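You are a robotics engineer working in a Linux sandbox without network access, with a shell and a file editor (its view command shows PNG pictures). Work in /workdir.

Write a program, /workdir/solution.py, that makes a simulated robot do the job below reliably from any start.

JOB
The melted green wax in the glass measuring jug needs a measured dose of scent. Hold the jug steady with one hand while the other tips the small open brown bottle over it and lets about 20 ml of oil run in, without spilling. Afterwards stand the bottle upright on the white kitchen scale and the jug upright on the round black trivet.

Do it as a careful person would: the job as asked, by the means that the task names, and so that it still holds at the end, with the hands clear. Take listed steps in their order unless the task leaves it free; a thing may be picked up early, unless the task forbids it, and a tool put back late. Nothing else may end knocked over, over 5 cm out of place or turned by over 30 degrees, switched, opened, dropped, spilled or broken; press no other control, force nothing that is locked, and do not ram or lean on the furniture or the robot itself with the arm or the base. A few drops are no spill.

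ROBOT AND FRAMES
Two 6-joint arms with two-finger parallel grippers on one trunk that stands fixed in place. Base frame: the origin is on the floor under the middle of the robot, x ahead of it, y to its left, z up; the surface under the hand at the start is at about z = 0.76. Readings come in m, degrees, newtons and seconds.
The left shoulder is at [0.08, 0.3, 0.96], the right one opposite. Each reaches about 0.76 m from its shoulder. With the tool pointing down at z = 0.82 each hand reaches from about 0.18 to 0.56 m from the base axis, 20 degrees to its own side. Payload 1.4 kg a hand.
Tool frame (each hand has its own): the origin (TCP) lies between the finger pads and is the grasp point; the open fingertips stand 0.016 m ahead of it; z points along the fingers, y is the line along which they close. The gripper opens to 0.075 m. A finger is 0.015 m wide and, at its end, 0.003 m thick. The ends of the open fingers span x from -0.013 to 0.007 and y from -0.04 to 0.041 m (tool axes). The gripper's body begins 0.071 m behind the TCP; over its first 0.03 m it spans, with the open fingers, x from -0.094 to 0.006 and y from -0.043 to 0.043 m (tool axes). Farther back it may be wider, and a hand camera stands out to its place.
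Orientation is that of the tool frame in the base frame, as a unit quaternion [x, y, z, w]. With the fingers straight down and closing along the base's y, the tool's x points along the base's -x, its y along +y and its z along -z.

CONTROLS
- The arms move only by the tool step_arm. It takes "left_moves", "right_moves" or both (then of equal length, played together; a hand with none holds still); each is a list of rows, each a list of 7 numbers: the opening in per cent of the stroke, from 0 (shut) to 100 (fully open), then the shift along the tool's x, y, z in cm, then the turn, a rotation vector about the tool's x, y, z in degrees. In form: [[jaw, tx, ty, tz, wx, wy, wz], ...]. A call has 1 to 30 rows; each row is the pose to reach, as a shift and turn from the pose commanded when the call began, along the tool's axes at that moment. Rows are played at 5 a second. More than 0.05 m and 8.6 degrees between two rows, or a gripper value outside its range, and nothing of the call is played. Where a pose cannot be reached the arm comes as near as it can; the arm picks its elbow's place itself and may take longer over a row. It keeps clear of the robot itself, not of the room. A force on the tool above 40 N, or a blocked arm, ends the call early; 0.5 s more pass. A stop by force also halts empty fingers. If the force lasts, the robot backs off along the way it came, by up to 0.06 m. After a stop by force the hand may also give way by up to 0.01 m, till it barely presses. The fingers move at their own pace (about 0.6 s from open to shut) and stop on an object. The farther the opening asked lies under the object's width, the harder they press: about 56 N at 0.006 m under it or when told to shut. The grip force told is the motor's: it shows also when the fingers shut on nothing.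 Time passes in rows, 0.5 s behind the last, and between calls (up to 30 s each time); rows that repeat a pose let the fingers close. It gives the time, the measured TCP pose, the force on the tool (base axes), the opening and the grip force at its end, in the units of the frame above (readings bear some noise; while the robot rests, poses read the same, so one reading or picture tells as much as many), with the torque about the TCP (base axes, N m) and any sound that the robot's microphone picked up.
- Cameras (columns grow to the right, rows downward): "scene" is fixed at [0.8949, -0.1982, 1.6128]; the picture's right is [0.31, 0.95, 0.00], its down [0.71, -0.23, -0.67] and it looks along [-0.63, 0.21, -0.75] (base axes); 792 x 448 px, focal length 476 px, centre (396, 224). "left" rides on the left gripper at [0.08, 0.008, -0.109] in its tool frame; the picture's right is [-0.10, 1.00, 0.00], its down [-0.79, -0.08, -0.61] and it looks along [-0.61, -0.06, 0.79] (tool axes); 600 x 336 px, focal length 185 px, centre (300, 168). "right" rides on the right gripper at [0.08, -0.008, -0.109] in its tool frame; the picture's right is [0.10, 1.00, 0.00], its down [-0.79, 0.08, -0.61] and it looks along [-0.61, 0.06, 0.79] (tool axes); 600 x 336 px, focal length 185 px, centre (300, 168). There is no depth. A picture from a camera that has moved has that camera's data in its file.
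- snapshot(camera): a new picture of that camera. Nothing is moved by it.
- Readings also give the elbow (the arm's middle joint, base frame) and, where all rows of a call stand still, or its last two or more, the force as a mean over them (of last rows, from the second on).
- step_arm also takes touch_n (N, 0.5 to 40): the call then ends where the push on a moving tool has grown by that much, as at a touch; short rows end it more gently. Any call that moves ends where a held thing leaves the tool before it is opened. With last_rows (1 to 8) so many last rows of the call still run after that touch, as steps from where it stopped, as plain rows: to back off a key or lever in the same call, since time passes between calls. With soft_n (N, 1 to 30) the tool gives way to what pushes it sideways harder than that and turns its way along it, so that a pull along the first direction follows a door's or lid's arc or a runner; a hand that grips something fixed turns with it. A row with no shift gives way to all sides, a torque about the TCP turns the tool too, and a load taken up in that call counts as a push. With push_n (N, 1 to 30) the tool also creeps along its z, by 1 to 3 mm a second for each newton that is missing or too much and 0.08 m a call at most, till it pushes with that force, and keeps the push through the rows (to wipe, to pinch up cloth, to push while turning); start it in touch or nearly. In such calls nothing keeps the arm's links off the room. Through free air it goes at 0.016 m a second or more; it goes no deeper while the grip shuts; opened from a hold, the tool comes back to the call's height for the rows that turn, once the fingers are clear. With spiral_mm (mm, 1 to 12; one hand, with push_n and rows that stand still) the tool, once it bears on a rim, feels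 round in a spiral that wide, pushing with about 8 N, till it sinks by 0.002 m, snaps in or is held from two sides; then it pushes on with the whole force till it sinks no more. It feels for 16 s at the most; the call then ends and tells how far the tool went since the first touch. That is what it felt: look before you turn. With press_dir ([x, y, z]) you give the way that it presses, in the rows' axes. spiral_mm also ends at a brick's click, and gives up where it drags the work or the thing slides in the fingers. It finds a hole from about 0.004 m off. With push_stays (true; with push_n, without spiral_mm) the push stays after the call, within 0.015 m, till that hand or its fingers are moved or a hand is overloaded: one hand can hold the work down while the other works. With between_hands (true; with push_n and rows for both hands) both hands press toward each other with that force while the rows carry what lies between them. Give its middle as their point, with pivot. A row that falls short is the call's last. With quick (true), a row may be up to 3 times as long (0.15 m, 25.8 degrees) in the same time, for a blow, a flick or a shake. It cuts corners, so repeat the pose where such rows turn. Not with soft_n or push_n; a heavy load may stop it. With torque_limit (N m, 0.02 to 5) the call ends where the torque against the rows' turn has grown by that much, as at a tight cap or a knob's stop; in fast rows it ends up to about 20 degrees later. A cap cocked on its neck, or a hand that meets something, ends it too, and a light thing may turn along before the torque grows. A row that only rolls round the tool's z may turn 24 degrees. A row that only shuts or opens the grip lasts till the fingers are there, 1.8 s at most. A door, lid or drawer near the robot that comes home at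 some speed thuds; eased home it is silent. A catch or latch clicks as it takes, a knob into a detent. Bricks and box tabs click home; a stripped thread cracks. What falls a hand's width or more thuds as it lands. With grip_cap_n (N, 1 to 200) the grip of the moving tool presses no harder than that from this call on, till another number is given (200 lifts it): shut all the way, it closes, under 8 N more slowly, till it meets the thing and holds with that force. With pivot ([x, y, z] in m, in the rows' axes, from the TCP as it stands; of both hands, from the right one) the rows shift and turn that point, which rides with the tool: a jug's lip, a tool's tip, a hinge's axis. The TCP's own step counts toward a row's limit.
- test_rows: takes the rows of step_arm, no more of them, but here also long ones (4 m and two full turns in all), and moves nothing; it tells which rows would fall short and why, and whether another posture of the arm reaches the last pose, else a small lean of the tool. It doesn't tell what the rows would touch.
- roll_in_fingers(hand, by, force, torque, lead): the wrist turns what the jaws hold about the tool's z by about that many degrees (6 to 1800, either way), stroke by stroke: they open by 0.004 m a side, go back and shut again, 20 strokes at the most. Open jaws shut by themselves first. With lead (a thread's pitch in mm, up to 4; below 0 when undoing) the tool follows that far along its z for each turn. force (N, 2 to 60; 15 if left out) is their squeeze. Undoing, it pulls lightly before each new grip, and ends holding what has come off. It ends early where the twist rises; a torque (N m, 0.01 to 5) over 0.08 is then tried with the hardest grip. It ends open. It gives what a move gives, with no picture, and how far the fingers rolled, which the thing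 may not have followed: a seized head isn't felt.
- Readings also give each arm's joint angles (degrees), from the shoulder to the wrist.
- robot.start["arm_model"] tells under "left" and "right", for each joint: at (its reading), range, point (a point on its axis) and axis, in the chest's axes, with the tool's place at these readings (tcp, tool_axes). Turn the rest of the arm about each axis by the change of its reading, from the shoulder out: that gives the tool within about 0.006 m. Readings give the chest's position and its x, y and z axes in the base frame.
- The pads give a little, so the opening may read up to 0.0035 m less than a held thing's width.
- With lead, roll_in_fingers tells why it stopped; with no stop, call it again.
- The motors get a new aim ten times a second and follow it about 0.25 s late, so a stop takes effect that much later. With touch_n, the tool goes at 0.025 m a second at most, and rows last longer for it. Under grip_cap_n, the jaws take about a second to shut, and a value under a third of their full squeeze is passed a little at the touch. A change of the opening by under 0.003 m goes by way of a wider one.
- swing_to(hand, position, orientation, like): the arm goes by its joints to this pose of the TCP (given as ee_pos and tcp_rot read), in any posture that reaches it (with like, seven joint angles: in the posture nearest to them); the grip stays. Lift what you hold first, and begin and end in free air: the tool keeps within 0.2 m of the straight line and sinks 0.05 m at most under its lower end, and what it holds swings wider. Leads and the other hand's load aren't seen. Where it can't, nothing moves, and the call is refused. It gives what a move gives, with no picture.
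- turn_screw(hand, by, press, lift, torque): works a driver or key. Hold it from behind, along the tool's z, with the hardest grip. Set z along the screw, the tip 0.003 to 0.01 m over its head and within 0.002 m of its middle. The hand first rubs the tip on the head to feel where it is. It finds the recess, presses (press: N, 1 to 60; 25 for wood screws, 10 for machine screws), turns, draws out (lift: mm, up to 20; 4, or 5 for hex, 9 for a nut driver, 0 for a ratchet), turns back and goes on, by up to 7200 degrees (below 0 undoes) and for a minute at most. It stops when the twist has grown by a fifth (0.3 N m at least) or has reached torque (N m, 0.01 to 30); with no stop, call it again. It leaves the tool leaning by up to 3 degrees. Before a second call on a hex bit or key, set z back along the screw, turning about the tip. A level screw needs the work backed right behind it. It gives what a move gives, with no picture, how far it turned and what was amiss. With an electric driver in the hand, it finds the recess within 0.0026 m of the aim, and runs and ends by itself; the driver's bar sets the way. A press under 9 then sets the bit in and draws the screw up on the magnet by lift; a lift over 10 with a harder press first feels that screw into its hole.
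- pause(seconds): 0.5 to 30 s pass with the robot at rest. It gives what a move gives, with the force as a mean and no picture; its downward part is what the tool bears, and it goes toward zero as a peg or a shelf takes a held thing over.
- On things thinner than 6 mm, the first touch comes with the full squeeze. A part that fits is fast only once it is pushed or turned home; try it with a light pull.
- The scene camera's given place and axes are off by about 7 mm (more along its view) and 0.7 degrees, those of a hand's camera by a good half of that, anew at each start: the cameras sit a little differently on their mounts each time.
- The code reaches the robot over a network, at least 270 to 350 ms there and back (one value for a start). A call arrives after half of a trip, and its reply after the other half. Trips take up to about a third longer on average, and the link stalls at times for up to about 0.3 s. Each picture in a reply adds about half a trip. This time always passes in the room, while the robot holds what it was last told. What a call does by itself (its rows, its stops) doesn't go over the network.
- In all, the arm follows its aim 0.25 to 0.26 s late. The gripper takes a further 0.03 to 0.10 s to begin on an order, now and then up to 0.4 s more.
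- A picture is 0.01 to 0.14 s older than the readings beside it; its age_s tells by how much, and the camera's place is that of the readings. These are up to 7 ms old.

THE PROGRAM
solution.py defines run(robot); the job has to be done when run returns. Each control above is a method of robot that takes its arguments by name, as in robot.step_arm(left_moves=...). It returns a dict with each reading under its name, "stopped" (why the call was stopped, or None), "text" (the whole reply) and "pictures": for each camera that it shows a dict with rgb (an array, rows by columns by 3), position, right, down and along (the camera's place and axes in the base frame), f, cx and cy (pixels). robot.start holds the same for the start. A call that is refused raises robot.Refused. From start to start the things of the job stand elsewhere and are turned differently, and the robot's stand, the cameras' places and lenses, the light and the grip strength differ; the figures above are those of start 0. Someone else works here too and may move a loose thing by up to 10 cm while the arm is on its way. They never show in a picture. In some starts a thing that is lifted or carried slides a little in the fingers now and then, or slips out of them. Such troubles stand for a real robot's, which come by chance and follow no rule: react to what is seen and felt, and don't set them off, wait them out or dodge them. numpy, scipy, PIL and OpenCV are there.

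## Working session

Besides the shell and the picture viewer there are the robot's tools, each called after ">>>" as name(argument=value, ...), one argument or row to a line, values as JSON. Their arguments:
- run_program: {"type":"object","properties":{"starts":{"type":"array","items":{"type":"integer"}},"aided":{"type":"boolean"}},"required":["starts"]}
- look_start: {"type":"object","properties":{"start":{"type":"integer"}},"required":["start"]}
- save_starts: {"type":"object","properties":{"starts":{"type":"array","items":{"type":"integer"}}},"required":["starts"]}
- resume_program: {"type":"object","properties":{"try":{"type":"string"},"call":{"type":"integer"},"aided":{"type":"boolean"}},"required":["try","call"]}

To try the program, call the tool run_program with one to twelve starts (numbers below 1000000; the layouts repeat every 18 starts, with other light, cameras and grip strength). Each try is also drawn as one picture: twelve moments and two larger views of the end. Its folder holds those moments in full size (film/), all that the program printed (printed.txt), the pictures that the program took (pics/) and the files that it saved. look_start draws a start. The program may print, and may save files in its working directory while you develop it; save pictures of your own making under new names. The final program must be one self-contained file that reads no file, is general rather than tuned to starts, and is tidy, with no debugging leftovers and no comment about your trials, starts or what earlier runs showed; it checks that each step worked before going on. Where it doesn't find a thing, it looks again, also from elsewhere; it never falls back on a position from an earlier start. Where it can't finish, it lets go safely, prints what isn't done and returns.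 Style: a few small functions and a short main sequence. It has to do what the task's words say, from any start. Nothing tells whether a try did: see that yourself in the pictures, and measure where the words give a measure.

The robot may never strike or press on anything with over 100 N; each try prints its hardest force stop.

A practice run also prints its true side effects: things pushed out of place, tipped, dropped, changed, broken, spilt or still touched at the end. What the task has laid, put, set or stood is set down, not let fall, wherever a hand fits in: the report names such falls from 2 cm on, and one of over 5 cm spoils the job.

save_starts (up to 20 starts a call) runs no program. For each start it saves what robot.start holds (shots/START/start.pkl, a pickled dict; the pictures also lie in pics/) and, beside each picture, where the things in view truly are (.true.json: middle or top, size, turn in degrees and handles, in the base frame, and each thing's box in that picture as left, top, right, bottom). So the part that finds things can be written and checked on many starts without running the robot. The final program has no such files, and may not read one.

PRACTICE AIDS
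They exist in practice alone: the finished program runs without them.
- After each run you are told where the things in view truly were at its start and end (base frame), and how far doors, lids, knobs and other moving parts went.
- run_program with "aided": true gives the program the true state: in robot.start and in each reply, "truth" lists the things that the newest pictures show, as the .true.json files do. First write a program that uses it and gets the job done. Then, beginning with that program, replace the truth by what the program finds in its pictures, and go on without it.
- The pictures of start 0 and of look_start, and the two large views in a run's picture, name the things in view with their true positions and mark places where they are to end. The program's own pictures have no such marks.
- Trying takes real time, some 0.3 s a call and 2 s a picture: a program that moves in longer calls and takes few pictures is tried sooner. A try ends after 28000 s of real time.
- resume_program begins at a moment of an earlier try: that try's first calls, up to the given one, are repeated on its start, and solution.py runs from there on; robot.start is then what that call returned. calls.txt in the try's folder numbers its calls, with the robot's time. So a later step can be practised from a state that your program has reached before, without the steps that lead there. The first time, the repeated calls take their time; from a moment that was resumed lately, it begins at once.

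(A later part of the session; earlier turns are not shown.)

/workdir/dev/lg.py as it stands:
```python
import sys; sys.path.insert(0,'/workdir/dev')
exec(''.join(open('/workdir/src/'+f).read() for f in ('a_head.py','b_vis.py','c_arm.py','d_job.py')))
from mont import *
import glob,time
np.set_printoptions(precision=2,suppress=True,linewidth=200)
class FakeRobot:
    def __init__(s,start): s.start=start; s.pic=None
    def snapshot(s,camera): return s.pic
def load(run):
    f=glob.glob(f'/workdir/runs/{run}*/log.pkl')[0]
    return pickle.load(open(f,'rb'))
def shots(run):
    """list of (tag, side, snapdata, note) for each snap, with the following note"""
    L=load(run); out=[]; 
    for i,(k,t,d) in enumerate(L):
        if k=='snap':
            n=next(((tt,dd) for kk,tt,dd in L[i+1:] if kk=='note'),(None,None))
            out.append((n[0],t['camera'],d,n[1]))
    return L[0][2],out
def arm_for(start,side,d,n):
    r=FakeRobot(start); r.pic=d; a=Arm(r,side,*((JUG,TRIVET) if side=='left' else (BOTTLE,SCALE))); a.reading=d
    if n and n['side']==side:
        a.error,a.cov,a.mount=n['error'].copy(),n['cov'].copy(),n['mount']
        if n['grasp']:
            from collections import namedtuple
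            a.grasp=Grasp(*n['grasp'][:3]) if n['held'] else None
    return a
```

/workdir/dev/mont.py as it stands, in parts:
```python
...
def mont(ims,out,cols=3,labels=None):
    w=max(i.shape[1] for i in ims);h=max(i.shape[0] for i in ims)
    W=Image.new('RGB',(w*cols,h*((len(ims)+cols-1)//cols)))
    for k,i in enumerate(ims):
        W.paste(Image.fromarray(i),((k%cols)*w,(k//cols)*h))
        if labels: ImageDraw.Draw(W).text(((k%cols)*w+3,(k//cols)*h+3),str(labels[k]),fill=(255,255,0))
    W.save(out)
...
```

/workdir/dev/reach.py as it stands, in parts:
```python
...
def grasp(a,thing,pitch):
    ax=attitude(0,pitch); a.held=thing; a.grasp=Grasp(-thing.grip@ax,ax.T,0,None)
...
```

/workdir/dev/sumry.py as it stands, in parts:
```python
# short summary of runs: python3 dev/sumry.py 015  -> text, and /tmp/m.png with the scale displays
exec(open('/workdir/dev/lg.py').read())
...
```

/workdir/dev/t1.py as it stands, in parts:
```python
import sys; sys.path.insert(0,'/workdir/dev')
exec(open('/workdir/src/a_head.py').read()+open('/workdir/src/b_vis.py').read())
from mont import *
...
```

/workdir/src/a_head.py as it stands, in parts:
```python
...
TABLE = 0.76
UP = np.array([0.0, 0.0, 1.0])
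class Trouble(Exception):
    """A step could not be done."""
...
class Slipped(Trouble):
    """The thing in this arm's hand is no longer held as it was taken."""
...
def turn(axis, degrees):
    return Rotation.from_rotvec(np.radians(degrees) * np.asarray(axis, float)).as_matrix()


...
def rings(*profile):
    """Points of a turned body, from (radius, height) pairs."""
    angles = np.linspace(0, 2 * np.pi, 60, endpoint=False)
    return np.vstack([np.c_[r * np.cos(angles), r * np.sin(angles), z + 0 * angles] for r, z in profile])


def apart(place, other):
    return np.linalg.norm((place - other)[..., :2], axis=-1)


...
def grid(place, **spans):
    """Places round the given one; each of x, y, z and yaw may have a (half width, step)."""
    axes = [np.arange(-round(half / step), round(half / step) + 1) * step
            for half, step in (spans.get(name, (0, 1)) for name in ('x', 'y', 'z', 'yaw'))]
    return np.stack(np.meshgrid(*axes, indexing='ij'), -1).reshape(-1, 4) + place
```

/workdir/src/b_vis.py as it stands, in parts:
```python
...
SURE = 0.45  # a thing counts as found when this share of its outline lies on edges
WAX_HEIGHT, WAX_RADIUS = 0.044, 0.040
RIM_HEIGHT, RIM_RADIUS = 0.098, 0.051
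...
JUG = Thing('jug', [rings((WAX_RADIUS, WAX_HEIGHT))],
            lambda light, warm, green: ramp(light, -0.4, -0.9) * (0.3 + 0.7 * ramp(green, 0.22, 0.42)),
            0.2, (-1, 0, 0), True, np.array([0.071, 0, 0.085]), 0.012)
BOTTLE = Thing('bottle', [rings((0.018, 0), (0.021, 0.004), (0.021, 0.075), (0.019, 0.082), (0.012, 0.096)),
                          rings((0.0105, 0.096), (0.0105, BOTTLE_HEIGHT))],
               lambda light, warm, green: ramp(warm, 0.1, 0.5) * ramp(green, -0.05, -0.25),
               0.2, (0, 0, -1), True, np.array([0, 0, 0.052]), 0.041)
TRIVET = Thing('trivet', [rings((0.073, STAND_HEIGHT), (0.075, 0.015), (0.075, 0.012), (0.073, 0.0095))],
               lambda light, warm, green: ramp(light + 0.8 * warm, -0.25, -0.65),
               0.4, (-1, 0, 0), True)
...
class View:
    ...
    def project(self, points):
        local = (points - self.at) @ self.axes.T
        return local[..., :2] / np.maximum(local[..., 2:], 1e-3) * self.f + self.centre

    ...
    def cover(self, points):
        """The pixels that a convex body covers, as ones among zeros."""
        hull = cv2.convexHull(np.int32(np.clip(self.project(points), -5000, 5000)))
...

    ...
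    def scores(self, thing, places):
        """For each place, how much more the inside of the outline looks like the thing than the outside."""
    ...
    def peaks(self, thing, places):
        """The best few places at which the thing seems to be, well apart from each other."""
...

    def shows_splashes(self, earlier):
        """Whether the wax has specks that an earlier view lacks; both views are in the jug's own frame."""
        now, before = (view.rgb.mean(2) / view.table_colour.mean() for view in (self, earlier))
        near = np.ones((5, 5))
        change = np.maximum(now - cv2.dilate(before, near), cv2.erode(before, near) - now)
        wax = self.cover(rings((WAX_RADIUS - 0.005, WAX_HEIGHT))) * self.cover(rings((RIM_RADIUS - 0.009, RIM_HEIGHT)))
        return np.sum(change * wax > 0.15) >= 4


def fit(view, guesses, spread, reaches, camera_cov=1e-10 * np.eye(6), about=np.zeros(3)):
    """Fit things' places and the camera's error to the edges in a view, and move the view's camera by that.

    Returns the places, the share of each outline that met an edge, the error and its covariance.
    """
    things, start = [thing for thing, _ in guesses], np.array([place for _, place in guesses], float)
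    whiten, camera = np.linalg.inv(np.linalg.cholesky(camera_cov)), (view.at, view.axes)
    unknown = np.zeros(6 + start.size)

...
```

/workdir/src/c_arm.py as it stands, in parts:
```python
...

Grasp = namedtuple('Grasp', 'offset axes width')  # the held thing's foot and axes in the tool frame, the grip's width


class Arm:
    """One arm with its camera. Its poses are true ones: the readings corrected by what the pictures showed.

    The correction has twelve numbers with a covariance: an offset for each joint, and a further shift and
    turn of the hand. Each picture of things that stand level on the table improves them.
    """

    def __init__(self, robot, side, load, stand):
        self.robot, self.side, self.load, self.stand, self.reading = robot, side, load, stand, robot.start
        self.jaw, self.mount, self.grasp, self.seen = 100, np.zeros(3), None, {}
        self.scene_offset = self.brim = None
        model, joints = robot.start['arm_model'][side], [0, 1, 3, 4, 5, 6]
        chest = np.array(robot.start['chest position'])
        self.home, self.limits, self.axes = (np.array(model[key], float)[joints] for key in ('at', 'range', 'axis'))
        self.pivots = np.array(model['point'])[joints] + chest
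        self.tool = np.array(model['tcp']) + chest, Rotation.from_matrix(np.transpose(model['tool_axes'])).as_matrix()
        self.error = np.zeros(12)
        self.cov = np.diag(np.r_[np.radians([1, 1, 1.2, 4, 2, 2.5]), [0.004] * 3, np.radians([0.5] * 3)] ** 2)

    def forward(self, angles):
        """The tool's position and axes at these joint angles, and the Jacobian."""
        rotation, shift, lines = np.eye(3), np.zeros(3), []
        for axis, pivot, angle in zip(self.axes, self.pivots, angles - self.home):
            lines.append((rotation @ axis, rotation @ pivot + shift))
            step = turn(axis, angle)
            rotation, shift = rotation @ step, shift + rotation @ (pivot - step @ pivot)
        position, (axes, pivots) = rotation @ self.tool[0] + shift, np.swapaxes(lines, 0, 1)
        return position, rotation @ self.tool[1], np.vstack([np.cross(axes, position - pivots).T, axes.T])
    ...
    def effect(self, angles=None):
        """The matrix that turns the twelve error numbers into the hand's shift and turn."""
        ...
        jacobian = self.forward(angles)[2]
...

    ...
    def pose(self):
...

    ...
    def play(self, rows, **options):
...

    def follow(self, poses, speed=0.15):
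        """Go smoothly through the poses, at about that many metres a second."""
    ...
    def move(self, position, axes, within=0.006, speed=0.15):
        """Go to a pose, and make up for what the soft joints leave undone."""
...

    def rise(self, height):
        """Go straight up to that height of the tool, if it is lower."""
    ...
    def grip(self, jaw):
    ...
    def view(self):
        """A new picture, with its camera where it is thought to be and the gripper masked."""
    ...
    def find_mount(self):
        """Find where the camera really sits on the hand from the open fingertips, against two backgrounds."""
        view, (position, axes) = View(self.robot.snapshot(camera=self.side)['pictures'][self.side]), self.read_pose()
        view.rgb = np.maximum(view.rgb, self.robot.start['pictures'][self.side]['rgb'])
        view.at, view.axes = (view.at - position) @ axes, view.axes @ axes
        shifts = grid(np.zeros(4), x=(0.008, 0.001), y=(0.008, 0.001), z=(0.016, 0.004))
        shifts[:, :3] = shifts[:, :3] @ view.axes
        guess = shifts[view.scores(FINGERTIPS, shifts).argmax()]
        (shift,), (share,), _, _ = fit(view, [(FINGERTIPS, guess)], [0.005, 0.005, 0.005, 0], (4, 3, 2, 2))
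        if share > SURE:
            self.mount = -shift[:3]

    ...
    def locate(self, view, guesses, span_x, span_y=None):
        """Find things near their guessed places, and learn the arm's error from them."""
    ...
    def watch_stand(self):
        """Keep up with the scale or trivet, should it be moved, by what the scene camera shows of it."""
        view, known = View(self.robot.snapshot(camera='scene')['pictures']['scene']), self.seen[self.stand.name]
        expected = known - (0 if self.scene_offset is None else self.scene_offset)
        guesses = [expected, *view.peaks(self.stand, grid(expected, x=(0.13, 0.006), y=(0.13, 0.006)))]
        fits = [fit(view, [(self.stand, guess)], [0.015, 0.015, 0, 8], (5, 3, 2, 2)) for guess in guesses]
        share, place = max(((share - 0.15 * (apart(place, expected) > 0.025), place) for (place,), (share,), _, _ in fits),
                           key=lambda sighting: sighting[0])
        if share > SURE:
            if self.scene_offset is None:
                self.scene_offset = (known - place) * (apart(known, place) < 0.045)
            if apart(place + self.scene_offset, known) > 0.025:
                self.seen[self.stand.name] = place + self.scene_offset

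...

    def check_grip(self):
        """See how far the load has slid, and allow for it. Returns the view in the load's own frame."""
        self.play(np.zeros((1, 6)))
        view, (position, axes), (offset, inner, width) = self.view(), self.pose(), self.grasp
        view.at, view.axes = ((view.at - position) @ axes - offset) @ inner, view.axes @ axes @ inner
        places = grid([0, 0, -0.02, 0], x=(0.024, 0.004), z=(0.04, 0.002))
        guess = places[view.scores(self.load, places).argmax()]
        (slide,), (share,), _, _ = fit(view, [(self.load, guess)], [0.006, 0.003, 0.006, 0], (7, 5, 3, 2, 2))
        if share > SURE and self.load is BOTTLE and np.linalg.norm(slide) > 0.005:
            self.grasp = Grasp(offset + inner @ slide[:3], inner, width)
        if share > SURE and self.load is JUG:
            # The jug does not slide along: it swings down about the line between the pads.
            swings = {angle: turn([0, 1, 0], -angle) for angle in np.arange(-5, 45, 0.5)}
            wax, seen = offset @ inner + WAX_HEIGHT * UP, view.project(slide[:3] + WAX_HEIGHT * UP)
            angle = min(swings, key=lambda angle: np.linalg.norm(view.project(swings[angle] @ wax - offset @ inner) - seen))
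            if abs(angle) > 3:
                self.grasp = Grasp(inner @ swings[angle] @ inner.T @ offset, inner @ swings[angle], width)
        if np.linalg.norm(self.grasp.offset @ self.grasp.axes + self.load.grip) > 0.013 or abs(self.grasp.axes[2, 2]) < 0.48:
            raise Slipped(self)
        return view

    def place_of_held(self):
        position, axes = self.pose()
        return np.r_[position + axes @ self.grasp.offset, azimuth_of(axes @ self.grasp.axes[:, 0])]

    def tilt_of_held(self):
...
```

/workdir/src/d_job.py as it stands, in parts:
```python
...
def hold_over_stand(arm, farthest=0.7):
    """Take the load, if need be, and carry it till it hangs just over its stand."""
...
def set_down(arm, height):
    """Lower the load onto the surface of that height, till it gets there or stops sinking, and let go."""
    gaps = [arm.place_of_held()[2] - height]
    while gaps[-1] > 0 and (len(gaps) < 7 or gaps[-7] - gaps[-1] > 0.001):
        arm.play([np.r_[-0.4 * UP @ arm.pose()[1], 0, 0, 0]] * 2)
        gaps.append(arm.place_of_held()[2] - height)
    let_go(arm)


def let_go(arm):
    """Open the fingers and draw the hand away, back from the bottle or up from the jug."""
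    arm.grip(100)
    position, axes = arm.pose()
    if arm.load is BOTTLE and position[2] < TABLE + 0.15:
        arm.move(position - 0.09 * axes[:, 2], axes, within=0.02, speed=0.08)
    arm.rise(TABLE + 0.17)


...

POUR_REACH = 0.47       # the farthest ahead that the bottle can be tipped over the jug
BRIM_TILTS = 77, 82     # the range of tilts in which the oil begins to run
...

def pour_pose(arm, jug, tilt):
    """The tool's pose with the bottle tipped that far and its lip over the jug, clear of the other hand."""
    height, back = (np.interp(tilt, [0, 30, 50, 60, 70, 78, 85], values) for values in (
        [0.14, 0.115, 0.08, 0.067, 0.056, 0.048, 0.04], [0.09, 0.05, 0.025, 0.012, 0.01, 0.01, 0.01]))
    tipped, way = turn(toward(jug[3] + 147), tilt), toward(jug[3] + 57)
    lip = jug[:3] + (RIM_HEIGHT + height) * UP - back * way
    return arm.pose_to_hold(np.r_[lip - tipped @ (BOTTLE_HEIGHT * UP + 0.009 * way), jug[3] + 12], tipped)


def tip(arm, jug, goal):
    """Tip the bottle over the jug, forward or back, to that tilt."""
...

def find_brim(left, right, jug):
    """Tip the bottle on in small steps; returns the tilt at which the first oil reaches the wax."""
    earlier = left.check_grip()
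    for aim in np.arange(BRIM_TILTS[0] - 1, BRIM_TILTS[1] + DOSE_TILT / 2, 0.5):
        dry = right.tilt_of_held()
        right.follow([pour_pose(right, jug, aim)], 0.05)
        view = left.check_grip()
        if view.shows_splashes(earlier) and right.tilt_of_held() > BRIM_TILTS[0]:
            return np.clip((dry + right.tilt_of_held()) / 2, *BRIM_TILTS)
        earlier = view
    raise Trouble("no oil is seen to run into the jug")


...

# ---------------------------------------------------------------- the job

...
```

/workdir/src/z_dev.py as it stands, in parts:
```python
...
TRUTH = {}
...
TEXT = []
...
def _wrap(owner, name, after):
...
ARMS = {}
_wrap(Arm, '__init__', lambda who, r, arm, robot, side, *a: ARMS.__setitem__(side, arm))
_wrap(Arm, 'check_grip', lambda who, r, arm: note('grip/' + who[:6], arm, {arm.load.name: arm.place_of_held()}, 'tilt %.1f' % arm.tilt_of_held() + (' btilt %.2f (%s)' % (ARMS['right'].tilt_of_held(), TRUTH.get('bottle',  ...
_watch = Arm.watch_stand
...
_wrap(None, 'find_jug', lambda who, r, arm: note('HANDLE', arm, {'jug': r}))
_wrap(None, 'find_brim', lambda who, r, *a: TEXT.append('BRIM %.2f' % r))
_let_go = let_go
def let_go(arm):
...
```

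>>> resume_program(
  try="015_start44",
  call=251,
  aided=true,
)

```text
start 44: the program ran to its end; ended at 418 s after 44 calls; force stops 0; side effects: scent tipped; scent is still touched; jug is still touched; picture: runs/016_start44/film.png
truly, at the start (base frame, m): glass measuring jug middle [0.506, 0.228, 0.809], turned 5.0 degrees; fragrance oil bottle middle [0.565, -0.051, 0.816], turned -102.0 degrees; kitchen scale pan top [0.548, -0.25, 0.778], turned -90.0 degrees; trivet top [0.426, -0.002, 0.778], turned -14.0 degrees; kitchen scale tare button middle [0.444, -0.305, 0.779], slid to -0.0 (shut 0.0, open 0.002); lid middle [0.48, -0.4, 0.768], turned -90.0 degrees; kitchen scale middle [0.53, -0.25, 0.769], turned -90.0 degrees; candle lighter middle [0.395, -0.62, 0.774], turned -90.0 degrees; lighter button middle [0.395, -0.593, 0.79], slid to -0.0 (shut 0.0, open 0.004); trivet middle [0.426, -0.002, 0.769], turned -14.0 degrees; sponge middle [0.475, -0.63, 0.776]; spoon rest middle [0.725, -0.42, 0.774], turned -6.0 degrees; craft stick middle [0.72, 0.485, 0.761], turned -92.0 degrees; craft stick middle [0.732, 0.474, 0.761], turned -91.0 degrees; spoon middle [0.47, 0.67, 0.769], turned 5.0 degrees; craft stick middle [0.747, 0.491, 0.761], turned -90.0 degrees
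truly, at the end (base frame, m): glass measuring jug middle [0.44, 0.204, 0.811], turned -81.0 degrees; fragrance oil bottle middle [0.47, -0.057, 0.95], turned -50.0 degrees; kitchen scale pan top [0.548, -0.25, 0.778], turned -90.0 degrees; trivet top [0.426, -0.002, 0.778], turned -14.0 degrees; trivet middle [0.426, -0.002, 0.769], turned -14.0 degrees; kitchen scale middle [0.53, -0.25, 0.769], turned -90.0 degrees; candle wick middle [0.718, -0.016, 0.828]; kitchen scale tare button middle [0.444, -0.305, 0.779], slid to -0.0 (shut 0.0, open 0.002); wicked paper cup middle [0.746, -0.008, 0.804], turned -50.0 degrees; wicked paper cup middle [0.787, 0.084, 0.804], turned -10.0 degrees; candle wick middle [0.798, 0.056, 0.836]; wicked paper cup middle [0.817, -0.099, 0.804], turned -65.0 degrees; polka dot tray middle [0.803, 0.021, 0.78], turned -112.0 degrees; lid middle [0.48, -0.4, 0.768], turned -90.0 degrees; candle wick middle [0.847, -0.096, 0.842]; wicked paper cup middle [0.833, -0.009, 0.804], turned 35.0 degrees
truly, parts that move: kitchen scale tare button slides from 0 (shut) to 2 (open) mm: -0 at the start, -0 to -0 on the way, -0 at the end; lighter button slides from 0 (shut) to 4 (open) mm: -0 at the start, -0 to -0 on the way, -0 at the end
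372.6 0.04 52.9 [ -7.  -2. -16.] 0 0
374.9 0.04 52.2 [ -7.  -2. -16.] 0 0
377.1 0.04 52.5 [ -7.  -1. -16.] 1 0
379.3 0.04 52.4 [ -7.   1. -16.] 1 1
381.5 0.04 52.6 [ -8.   3. -15.] 2 2
383.7 0.04 52.5 [ -8.   4. -12.] 3 2
386.0 0.04 52.4 [ -8.   4. -12.] 4 2
388.1 0.04 52.4 [ -6.   3. -10.] 4 1
389.9 0.04 52.7 [-5.  3. -8.] 4 2
391.7 0.04 52.0 [-6.  4. -9.] 4 3
394.0 0.04 52.7 [-5.  3. -8.] 4 1
396.3 0.04 52.4 [-6.  2. -8.] 13 10
398.5 0.04 52.3 [-7.  0. -9.] 26 23
400.7 0.04 51.8 [ -6.   0. -10.] 37 34
402.9 0.04 52.3 [-5.  0. -7.] 40 41
404.5 0.04 52.3 [-5.  0. -7.] 40 41
406.1 0.04 52.6 [-5.  0. -7.] 40 41
408.4 0.04 52.3 [-4. -1. -7.] 43 46
410.5 0.04 51.5 [-3. -2. -6.] 55 57
412.7 0.04 52.0 [-2. -0. -6.] 65 68
414.7 0.04 52.0 [-1. -1. -7.] 68 71
416.9 0.04 51.9 [-1. -1. -6.] 69 72
```

```bash
cd /workdir; cat src/*.py > solution.py; cat > dev/splash.py <<'E'
exec(open('/workdir/dev/lg.py').read())
import os
ims=[];lab=[]
for f in sorted(sum((glob.glob(f'/workdir/runs/{r}*') for r in sys.argv[1:]),[]),key=lambda f:int(f.split('start')[-1])):
  run=os.path.basename(f); L=load(run); start=L[0][2]; out=[]; prev=None; crops=[]
  for i,(k,t,d) in enumerate(L):
    if k=='snap': snap=d
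    if k=='note' and d['side']=='left' and t.startswith(('grip/find_b','grip/dose')):
        a=arm_for(start,'left',snap,d); a.play=lambda *x,**k:0; v=a.check_grip()
        if prev is not None:
            now,before=(w.rgb.mean(2)/w.table_colour.mean() for w in (v,prev)); near=np.ones((5,5))
            change=np.maximum(now-cv2.dilate(before,near),cv2.erode(before,near)-now)
            wax=v.cover(rings((WAX_RADIUS-.005,WAX_HEIGHT)))*v.cover(rings((RIM_RADIUS-.009,RIM_HEIGHT)))
            out.append('%s%d/%d'%('*' if 'dose' in t else '',np.sum(change*wax>.15),100*(change*wax).max()))
        c=v.project(WAX_HEIGHT*UP).astype(int); crops.append((t,v.rgb[c[1]-40:c[1]+40,c[0]-50:c[0]+50].astype(np.uint8)))
        prev=v
  print(run,*out[-24:])
  j=max([j for j,(t,c) in enumerate(crops) if 'find' in t],default=0)
  row=[c for t,c in crops[max(0,j-2):j+6]]
  if row: ims.append(cv2.resize(np.hstack(row),None,fx=1.5,fy=1.5)); lab.append(run)
mont(ims,'/tmp/m.png',1,lab)
E
python3 dev/splash.py 015 012_start47
```

```text
015_start0 0/1 0/1 0/1 0/2 0/1 0/2 0/1 0/1 237/86 *29/140 *6/99 *11/138 *5/35 *1/19 *9/135
015_start11 0/1 0/1 0/1 0/1 0/1 0/1 0/1 0/2 381/164 *12/145 *61/157 *94/70 *22/61 *64/168 *2/16
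015_start17 0/1 0/1 0/1 0/1 0/1 0/1 0/1 0/2 281/55 *107/174 *52/67 *92/96 *42/145 *31/129
015_start44 0/1 0/1 0/1 0/1 0/1 0/1 0/1 0/1 0/5 0/1 0/1 0/1 0/1 0/1 0/1 0/1 0/1 292/118 *1/19 *73/110 *134/94 *49/55 *46/74 *6/18
012_start47 0/1 0/1 0/1 0/1 0/0 0/1 0/1 347/125 *0/14 *208/120 *40/74 *35/97 *49/83 *411/100
```

View /tmp/m.png

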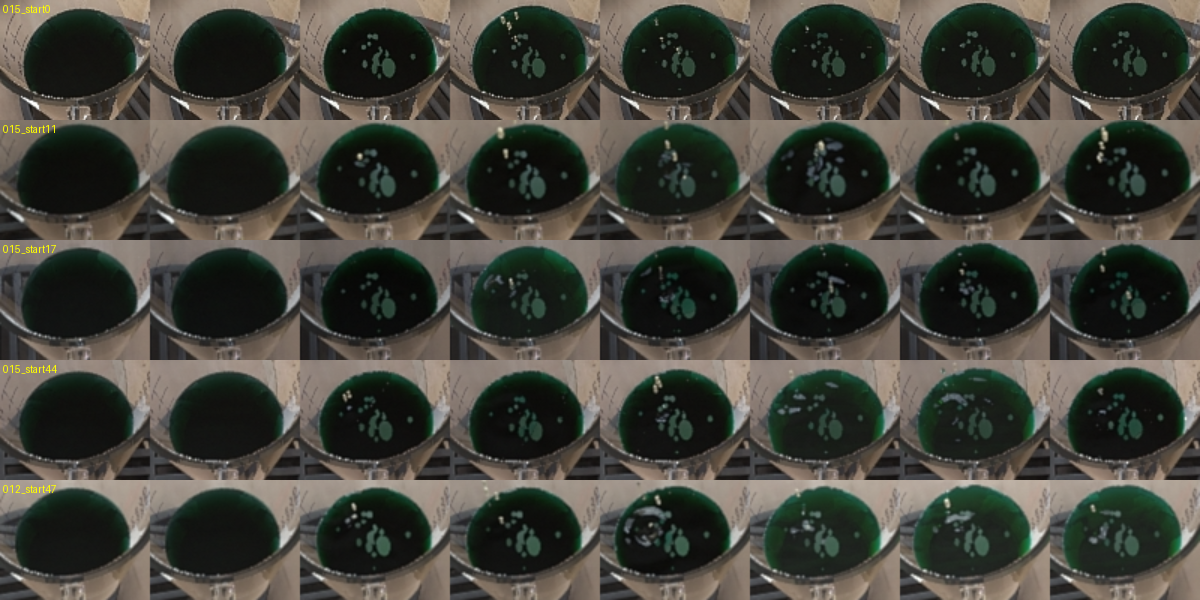

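```bash
cd /workdir; cat > dev/inhand.py <<'E'
exec(open('/workdir/dev/lg.py').read())
import os
def cases(runs):
  C=[]
  for f in sorted(sum((glob.glob(f'/workdir/runs/{r}*') for r in runs),[])):
    run=os.path.basename(f); L=load(run); start=L[0][2]; cnt=-1
    for i,(k,t,d) in enumerate(L):
      if k=='snap': cnt+=1; snap=d; cam=t['camera']
      if k!='note' or d['side']!='right': continue
      if t=='take': g0=Grasp(*d['grasp'][:3])
      if t.startswith('grip') and cam=='right':
        a=arm_for(start,'right',snap,d); a.grasp=g0; C.append((run,cnt,a,d))
  return C
def measure(a,thing,sd,reaches=(7,5,3,2,2)):
    view,(position,axes),(offset,inner,_)=a.view(),a.pose(),a.grasp
    view.at, view.axes = ((view.at - position) @ axes - offset) @ inner, view.axes @ axes @ inner
    places = grid([0, 0, -0.02, 0], x=(0.024, 0.004), z=(0.04, 0.002))
    guess = places[view.scores(thing, places).argmax()]*[0,0,1,0]
    _,(sh,),e,cov=fit(view,[(thing,guess)],[0,0,0,0],reaches,np.diag(sd)**2,-offset@inner)
    return 1000*(guess[0]-e[0]),1000*(guess[2]-e[2]),np.degrees(e[4]),sh
if __name__=='__main__':
  C=cases(['012_start47','015'])
  slid=lambda r,c:r=='015_start44' and (103<=c<=142 or c==13)
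  for con in [(0,0,-1),(.4,0,-1),(.7,0,-1),(1,0,-1),(1,-1,0),(1,-.7,-.7)]:
   for sx in (.008,.002):
    th=BOTTLE._replace(contrast=con)
    M=np.array([measure(a,th,[sx,.002,.008,.02,.2,.001]) for r,c,a,d in C]); S=np.array([slid(r,c) for r,c,a,d in C]); T=np.array([a.tilt_of_held()>20 for r,c,a,d in C])
    print(con,sx,'still: mean',M[~S].mean(0),'sd',M[~S].std(0),'th range',M[~S,2].min().round(1),M[~S,2].max().round(1),'tipped',M[~S&T,2].round(0),'| slid',M[S,2].round(0))
E
python3 dev/inhand.py
```

```text
(0, 0, -1) 0.008 still: mean [ 1.07 -0.53 -1.72  0.79] sd [1.16 1.23 1.15 0.11] th range -3.6 3.8 tipped [ 2. -1.  4.  0.] | slid [-4.  6.  8.  8.  8.  8. 10.  9.  9.  9.]
(0, 0, -1) 0.002 still: mean [ 0.8  -0.46 -1.55  0.79] sd [0.82 1.23 1.22 0.11] th range -3.3 4.9 tipped [ 5. -2.  4.  0.] | slid [-4.  8. 11.  9. 10.  9. 10. 10. 10. 10.]
(0.4, 0, -1) 0.008 still: mean [ 1.2  -0.55 -1.68  0.77] sd [1.19 1.2  0.99 0.11] th range -3.5 2.4 tipped [ 2. -0.  1. -1.] | slid [-4.  6.  9.  9.  9.  9.  9.  9.  9.  9.]
(0.4, 0, -1) 0.002 still: mean [ 0.91 -0.46 -1.48  0.76] sd [0.83 1.19 1.04 0.11] th range -3.2 4.4 tipped [ 4. -0.  1.  0.] | slid [-4.  6. 13. 11. 10. 10. 10. 10. 10. 10.]
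(0.7, 0, -1) 0.008 still: mean [ 1.45 -0.46 -1.46  0.72] sd [1.23 0.5  0.89 0.11] th range -3.4 1.2 tipped [-1. -2. -1. -2.] | slid [-3.  5. 10.  9. 10.  9.  9.  9.  9.  9.]
(0.7, 0, -1) 0.002 still: mean [ 1.09 -0.34 -1.27  0.72] sd [0.87 0.44 0.83 0.11] th range -3.3 1.1 tipped [-1. -1. -1. -1.] | slid [-3.  5. 14. 12. 12. 10. 10. 10. 10. 10.]
(1, 0, -1) 0.008 still: mean [ 2.24 -0.19 -1.51  0.62] sd [2.38 1.03 1.68 0.11] th range -4.5 7.2 tipped [-2. -0. -2. -0.] | slid [-6.  5. 11. 12. 10. 11.  9.  9.  9.  9.]
(1, 0, -1) 0.002 still: mean [ 1.78 -0.06 -1.46  0.61] sd [1.02 0.62 1.54 0.11] th range -4.8 2.4 tipped [-2. -0. -2.  0.] | slid [-5.  6. 16. 15. 14. 13. 11. 10. 10. 10.]
(1, -1, 0) 0.008 still: mean [ 1.2  -0.29 -1.86  0.53] sd [1.79 0.93 2.14 0.14] th range -12.0 1.6 tipped [-1.  0. -0.  2.] | slid [-4.  1. 12. 11.  9.  9.  7.  8.  8.  8.]
(1, -1, 0) 0.002 still: mean [ 0.91 -0.12 -1.9   0.53] sd [1.16 0.57 2.31 0.14] th range -13.7 2.1 tipped [-1.  1. -0.  2.] | slid [-4.  0. 16. 13. 12. 11. 10. 10. 10. 10.]
(1, -0.7, -0.7) 0.008 still: mean [ 1.27 -0.43 -1.55  0.76] sd [1.19 0.5  0.86 0.09] th range -3.4 1.0 tipped [-1. -1. -0. -1.] | slid [-3.  5. 10. 10.  9.  9.  9.  9.  9.  9.]
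(1, -0.7, -0.7) 0.002 still: mean [ 1.   -0.35 -1.38  0.76] sd [0.9  0.45 0.81 0.1 ] th range -3.3 1.1 tipped [-1. -1. -0. -0.] | slid [-3.  6. 13. 12. 10. 10. 10. 10. 10. 10.]
```

```bash
cd /workdir; cat > dev/downs.py <<'E'
exec(open('/workdir/dev/lg.py').read())
import os
for f in sorted(sum((glob.glob(f'/workdir/runs/{r}*') for r in sys.argv[1:]),[])):
  run=os.path.basename(f); L=load(run); start=L[0][2]
  for i,(k,t,n) in enumerate(L):
    if k=='note' and t=='release':
        side=n['side']; seq=[]; j=i-1
        while j>0:
            kk,tt,d=L[j]; j-=1
            if kk!='step': continue
            a=arm_for(start,side,d,n); m=tt.get(side+'_moves')
            seq.append('%.0f/%.0f/%.0f'%(1000*(a.place_of_held()[2]-TABLE),a.tilt_of_held(),d[side+'_force'][2]))
            if m is None or len(m)!=2 or m[0]!=m[1]: break
        T=n['truth'].get(a.load.name)
        print(run,side[0],'true z%.0f t%.0f:'%(1000*(T[2]-TABLE),T[4]) if T is not None else '',*seq[::-1])
E
python3 dev/downs.py 015; cat > /tmp/a.py <<'E'
exec(open('/workdir/dev/lg.py').read())
import os
for con in [(0,0,-1),(1,-.7,-.7)]:
  BOTTLE=BOTTLE._replace(contrast=con); out=[]
  for run in ('015_start0','015_start11','015_start17','015_start44'):
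    start,S=shots(run)
    for tag,side,d,n in S:
        if side=='right' and n and n['side']=='right' and 'bottle' in n['found'] and tag in('survey','take_bottle','put_on_stand'):
            a=arm_for(start,side,d,n); v=a.view(); e=a.effect()
            (p,),(sh,),_,_=fit(v,[(BOTTLE,n['found']['bottle']+[.003,.003,0,0])],[.05,.05,0,8],(7,5,3,2,2),e@a.cov@e.T,a.pose()[0])
            out.append((tag=='take_bottle',*(1000*(p-n['truth']['bottle'][:4])[:2]),sh))
  o=np.array(out); print(con,[ (o[o[:,0]==k,1:].mean(0),o[o[:,0]==k,1:].std(0),o[o[:,0]==k,3].min().round(2)) for k in (0,1)])
E
python3 /tmp/a.py
```

```text
015_start0 l true z2 t2: 8/2/-3 7/2/-1 7/2/1 6/2/3 2/2/4 -0/2/5
015_start0 r true z18 t1: 31/0/0 28/0/0 25/0/1 20/0/1 17/0/2
015_start0 l true z19 t2: 36/0/-4 35/1/-2 32/1/-3 28/1/-4 24/1/-2 24/1/-1 24/2/-2 23/2/0 23/3/0 23/3/1 24/4/1
015_start11 r true z0 t1: -4/3/3
015_start11 r true z19 t1: 33/0/-3 34/1/-0 35/1/2 29/1/1 26/1/2 22/1/1 17/1/1
015_start11 l true z20 t2: 31/0/-4 28/1/-4 25/1/-4 22/0/-3 18/0/-3 18/0/-2
015_start17 l true z2 t5: 10/4/-1 9/4/1 8/4/2 6/4/3 4/4/3 3/4/5 1/4/6 0/4/8 -4/4/9
015_start17 r true z21 t0: 31/0/-4 31/0/-2 32/1/-0 31/1/1 27/1/0 24/1/0 19/1/2 16/1/1
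015_start17 l true z19 t2: 29/0/-4 27/0/-3 23/0/-4 21/0/-3 21/1/-2 20/1/-2 20/2/-1 19/2/-1 19/3/-1 19/3/1 19/4/1 19/4/1 19/5/3
015_start44 r true z1 t6: 4/2/-1 3/2/0 3/2/1 3/2/3 3/3/4 3/4/3 2/4/4 2/5/5 2/6/5 2/7/6 2/7/5 1/8/8 1/9/7 1/10/7
015_start44 l true z1 t1: 4/3/-4 4/3/-2 3/3/-0 3/3/2 3/3/2 2/2/4 2/2/6 1/2/8 -0/1/8
015_start44 l true z0 t0: 48/5/0
015_start44 r true z19 t18: 31/0/1 27/0/0 23/0/2 20/0/1 20/1/2 20/2/2 20/3/3 20/3/4 20/4/4 20/5/4
015_start44 r true z19 t7: 29/1/-1 28/1/1 27/0/-0 24/0/1 20/0/0 18/0/2 19/1/1 18/2/3 19/3/3 19/4/4 19/5/7 19/5/5
015_start44 l true z19 t3: 30/1/-4 29/0/-3 28/0/-3 25/1/-3 21/1/-3 21/1/-1 21/1/-1 20/2/-1 21/3/0 21/3/2 21/4/2
(0, 0, -1) [(array([-2.21, -2.03,  0.78]), array([2.28, 1.62, 0.1 ]), np.float64(0.66)), (array([1.16, 1.3 , 0.81]), array([1.13, 1.94, 0.06]), np.float64(0.7))]
(1, -0.7, -0.7) [(array([-2.22, -2.1 ,  0.74]), array([2.42, 1.55, 0.14]), np.float64(0.55)), (array([1.46, 1.53, 0.78]), array([1.25, 1.92, 0.06]), np.float64(0.62))]
```

```bash
cd /workdir; grep -h "take_handle\|HANDLE\|l take " runs/015_start0/notes.txt runs/015_start17/notes.txt | sed 's/  */ /g' | cut -c1-90; cat > dev/ed.py <<'E'
def sub(path, pairs):
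    s=open(path).read()
    for a,b in pairs:
        assert s.count(a)==1,(path,a,s.count(a))
        s=s.replace(a,b)
    open(path,'w').write(s)
def between(path,a,b,new):
    s=open(path).read(); i=s.index(a); j=s.index(b,i) if b else len(s)
    open(path,'w').write(s[:i]+new+s[j:])
E
python3 - <<'E'
exec(open('dev/ed.py').read())
between('src/b_vis.py','    def shows_splashes','def fit(','''    def specks(self, earlier):
        """The number of the wax's pixels that differ from an earlier view; both are in the jug's own frame."""
        now, before = (view.rgb.mean(2) / view.table_colour.mean() for view in (self, earlier))
        near = np.ones((5, 5))
        change = np.maximum(now - cv2.dilate(before, near), cv2.erode(before, near) - now)
        wax = self.cover(rings((WAX_RADIUS - 0.005, WAX_HEIGHT))) * self.cover(rings((RIM_RADIUS - 0.009, RIM_HEIGHT)))
        return np.sum(change * wax > 0.1)


''')
sub('src/c_arm.py',[("        self.scene_offset = self.brim = None\n","        self.scene_offset, self.poured = None, 0\n"),
("""the grip's width


class Arm""","""the grip's width


def bottle_slid(view, guess, grasp):
    \"\"\"The grasp that a view in the bottle's frame shows: it may have slid along and turned between the pads.\"\"\"
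    offset, inner, width = grasp
    guess, freedom = guess * [0, 0, 1, 0], np.diag([0.002, 0.002, 0.008, 0.02, 0.2, 0.001]) ** 2
    amber = BOTTLE._replace(contrast=(1, -0.7, -0.7))
    _, (share,), error, _ = fit(view, [(amber, guess)], np.zeros(4), (7, 5, 3, 2, 2), freedom, -offset @ inner)
    slide, angle = (guess[:3] - error[:3]) * [1, 0, 1], -np.degrees(error[4])
    if share < SURE or (abs(slide[2]) < 0.003 and abs(angle) < 4):
        return grasp
    turned = inner @ turn([0, 1, 0], angle)
    return Grasp(turned @ (offset @ inner + slide), turned, width)


def jug_swung(view, guess, grasp):
    \"\"\"The grasp that a view in the jug's frame shows: it may have swung down between the pads.\"\"\"
    offset, inner, width = grasp
    (slide,), (share,), _, _ = fit(view, [(JUG, guess)], [0.006, 0.003, 0.006, 0], (7, 5, 3, 2, 2))
    foot, seen, angles = offset @ inner, view.project(slide[:3] + WAX_HEIGHT * UP), np.arange(-45, 5, 0.5)
    swung = view.project(np.array([turn([0, 1, 0], angle) @ (foot + WAX_HEIGHT * UP) - foot for angle in angles]))
    angle = angles[np.linalg.norm(swung - seen, axis=1).argmin()]
    if share < SURE or abs(angle) < 3.5:
        return grasp
    turned = inner @ turn([0, 1, 0], angle)
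    return Grasp(turned @ foot, turned, width)


class Arm""")])
between('src/c_arm.py','    def check_grip','    def place_of_held','''    def check_grip(self):
        """See how far the load has slid, and allow for it. Returns the view in the load's own frame."""
        self.play(np.zeros((1, 6)))
        view, (position, axes), (offset, inner, _) = self.view(), self.pose(), self.grasp
        view.at, view.axes = ((view.at - position) @ axes - offset) @ inner, view.axes @ axes @ inner
        places = grid([0, 0, -0.02, 0], x=(0.024, 0.004), z=(0.04, 0.002))
        guess = places[view.scores(self.load, places).argmax()]
        offset, inner, _ = self.grasp = (jug_swung if self.load is JUG else bottle_slid)(view, guess, self.grasp)
        if np.linalg.norm(offset @ inner + self.load.grip) > 0.014 or not 40 < np.degrees(np.arccos(-inner[2, 2])) < 62:
            raise Slipped(self)
        return view

''')
between('src/c_arm.py',"        guesses = [expected,","        if share > SURE:\n            if self.scene_offset",'''
        def sighting(guess):
            (place,), (share,), _, _ = fit(view, [(self.stand, guess)], [0.015, 0.015, 0, 8], (5, 3, 2, 2))
            return share - 0.15 * (apart(place, expected) > 0.025), place

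        share, place = sighting(expected)
        if share < 0.7:
            others = map(sighting, view.peaks(self.stand, grid(expected, x=(0.13, 0.006), y=(0.13, 0.006))))
            share, place = max([(share, place), *others], key=lambda found: found[0])
''')
between('src/d_job.py','    gaps = [arm.place','def let_go','''    gaps = []
    while True:
        gaps.append(arm.place_of_held()[2] - height)
        if gaps[-1] < 0.0015 * arm.tilt_of_held() or (len(gaps) > 6 and gaps[-7] - gaps[-1] < 0.001):
            return let_go(arm)
        arm.play([np.r_[-0.4 * UP @ arm.pose()[1], 0, 0, 0]] * 2)


''')
sub('src/d_job.py',[('till it gets there or stops sinking','till its lowest edge is there or it stops sinking'),
('"""Lower the load onto the surface of that height,','"""Lower the load onto a surface,')])
between('src/d_job.py','POUR_REACH =','def pour_pose','''DOSE, PER_DEGREE = 20, 3.55  # in ml; once the oil runs, each further degree of tilt lets that much out
DRY_TILT, LAST_TILT = 72, 95
POUR_REACH = 0.47            # the farthest ahead that the bottle can be tipped over the jug


''')
between('src/d_job.py','def find_brim','# ---------------------------------------------------------------- the job','''def let_run(left, right, jug):
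    """Tip the bottle on in small steps till the dose is out. Only steps in which oil is seen to fall count."""
    earlier = left.check_grip()
    for _ in range(80):
        tilt, missing = right.tilt_of_held(), (DOSE - right.poured) / PER_DEGREE
        if missing < 0.25:
            return right.play(np.zeros((25, 6)))
        if tilt > LAST_TILT:
            break
        right.follow([pour_pose(right, jug, tilt + np.clip(missing / 2, 0.3, 1 if right.poured else 0.5))], 0.05)
        view = left.check_grip()
        if view.specks(earlier) >= (1 if right.poured else 30):
            right.poured += max(right.tilt_of_held() - tilt, 0.01) * PER_DEGREE * (1 if right.poured else 0.5)
        earlier = view
    raise Trouble(f"only about {right.poured:.0f} ml are seen to run into the jug")


def dose(left, right):
    """Hold the jug in the air over the trivet and let the dose of oil run in."""
    hold_over_stand(right)
    hold_over_stand(left, POUR_REACH)
    jug = left.place_of_held()
    right.check_grip()
    right.rise(right.pose()[0][2] + 0.04)
    right.move(*pour_pose(right, jug, 0), within=0.01, speed=0.1)
    try:
        for tilt in (0, 45, DRY_TILT - 3):
            tip(right, jug, tilt)
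            right.check_grip()
            jug[:3] = right.locate(right.view(), [(JUG, jug), (TRIVET, left.seen['trivet'])], 0.03).get('jug', jug)[:3]
        right.move(*pour_pose(right, jug, DRY_TILT), within=0.004, speed=0.05)
        right.check_grip()
        let_run(left, right, jug)
    finally:
        tip(right, jug, 0)


''')
sub('src/z_dev.py',[("_wrap(None, 'find_brim', lambda who, r, *a: TEXT.append('BRIM %.2f' % r))\n",""),
("(' btilt %.2f (%s)' % (ARMS['right'].tilt_of_held(), TRUTH.get('bottle', [0] * 5)[4])","(' btilt %.2f (%s) ml %.1f' % (ARMS['right'].tilt_of_held(), TRUTH.get('bottle', [0] * 5)[4], ARMS['right'].poured)"),
("'tilt %.1f' % arm.tilt_of_held() +","'tilt %.1f pitch %.0f grip %.0f' % (arm.tilt_of_held(), np.degrees(np.arccos(-arm.grasp.axes[2, 2])), -1000 * (arm.grasp.offset @ arm.grasp.axes)[2]) +"),
])
sub('dev/sumry.py',[("re.findall(r'BRIM (\\S+)',txt)","re.findall(r'btilt ([\\d.]+) \\S+ ml 0\\.0',txt)[-1:]"),("'| w',","'pitch',*sorted(set(re.findall(r'(\\w) grip.*pitch (\\d+) grip (\\d+)',txt))and{a+b+'/'+c for a,b,c in re.findall(r'(\\w) grip.*pitch (\\d+) grip (\\d+)',txt)}),'| w',")])
sub('dev/splash.py',[("('grip/find_b','grip/dose')","('grip/let_ru',)"),("'*' if 'dose' in t else ''","''"),("if 'find' in t]","if j and out[j-1][0]=='0' and j<len(crops)-3]"),(">.15",">.1")])
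E
cat src/*.py > solution.py; cat > /tmp/a.py <<'E'
exec(open('/workdir/dev/inhand.py').read().split("if __name__")[0])
for r,c,a,d in cases(['015_start44','015_start17']):
    g=a.grasp; a.play=lambda *x,**k:0
    try: a.check_grip()
    except Slipped: print('slipped')
    if a.grasp is not g:
        p,ax=a.pose(); t=[t for t in a.reading['truth'] if t['name']=='fragrance oil bottle'][0]
        print(r,c,'tilt %.1f true %d'%(a.tilt_of_held(),t['tilt']),'centre off',1000*(p+ax@(a.grasp.offset+.0565*a.grasp.axes[:,2])-t['centre']),'pitch %.0f'%np.degrees(np.arccos(-a.grasp.axes[2,2])))
E
python3 /tmp/a.py
```

```text
126.1 #40 l HANDLE w75.1 | jug z0 off [-3. 1. 0.] t0 az+3
131.2 #41 l take_handle w75.1 | jug z0 off [ 1. -4. 0.] t0 az+3
135.4 #42 l take_handle w75.1 | jug z0 off [ 1. -5. 0.] t0 az+3
139.5 #43 l take_handle w75.1 | jug z0 off [ 0. -4. 0.] t0 az+3
142.5 #43 l take w12.0 F56 tcp [69. 0. 83.] | jug z-0 off [ 0. -5. -0.] t0 az+3
165.7 #45 l take_handle w74.9 | jug z0 off [-5. 2. 0.] t0 az+3
168.5 #46 l take_handle w74.9 | jug z0 off [-5. 3. 0.] t0 az+3
171.5 #47 l take_handle w74.9 | jug z0 off [-4. 3. 0.] t0 az+3
174.5 #47 l take w12.1 F56 tcp [71. 0. 84.] | jug z0 off [-3. 3. 0.] t0 az+3
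 89.7 #26 l HANDLE w75.1 | jug z0 off [-2. 0. 0.] t0 az+0
 96.6 #27 l take_handle w75.1 | jug z0 off [-0. -0. 0.] t0 az+0
 99.3 #28 l take_handle w75.1 | jug z0 off [-0. -1. 0.] t0 az-1
102.4 #29 l take_handle w75.1 | jug z0 off [ 0. -1. 0.] t0 az+0
105.4 #29 l take w12.0 F50 tcp [71. 0. 82.] | jug z0 off [-1. -1. 0.] t0 az-1
137.6 #31 l take_handle w75.0 | jug z0 off [-3. 2. 0.] t0 az+6
140.3 #32 l take_handle w75.0 | jug z0 off [-3. 2. 0.] t0 az-0
143.2 #33 l take_handle w75.0 | jug z0 off [-3. 3. 0.] t0 az-0
146.1 #33 l take w12.2 F50 tcp [71. 0. 85.] | jug z0 off [-3. 3. 0.] t0 az-0
slipped
015_start44 13 tilt 1.5 true 4 centre off [2.27 2.2  0.06] pitch 59
015_start44 103 tilt 39.4 true 39 centre off [-0.27  3.53 -0.76] pitch 50
015_start44 124 tilt 13.4 true 13 centre off [ 0.4   2.52 -1.59] pitch 43
015_start44 126 tilt 12.1 true 12 centre off [ 1.49  1.76 -1.03] pitch 43
015_start44 128 tilt 10.6 true 12 centre off [ 2.48  2.21 -1.3 ] pitch 45
015_start44 130 tilt 10.3 true 12 centre off [ 3.23  2.26 -1.5 ] pitch 46
015_start44 132 tilt 10.3 true 12 centre off [ 4.46  1.83 -1.26] pitch 45
015_start44 134 tilt 9.9 true 11 centre off [ 4.38  1.54 -1.47] pitch 46
015_start44 136 tilt 9.9 true 11 centre off [ 4.51  0.8  -1.62] pitch 46
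015_start44 140 tilt 10.1 true 11 centre off [ 4.92  0.69 -1.55] pitch 45
```

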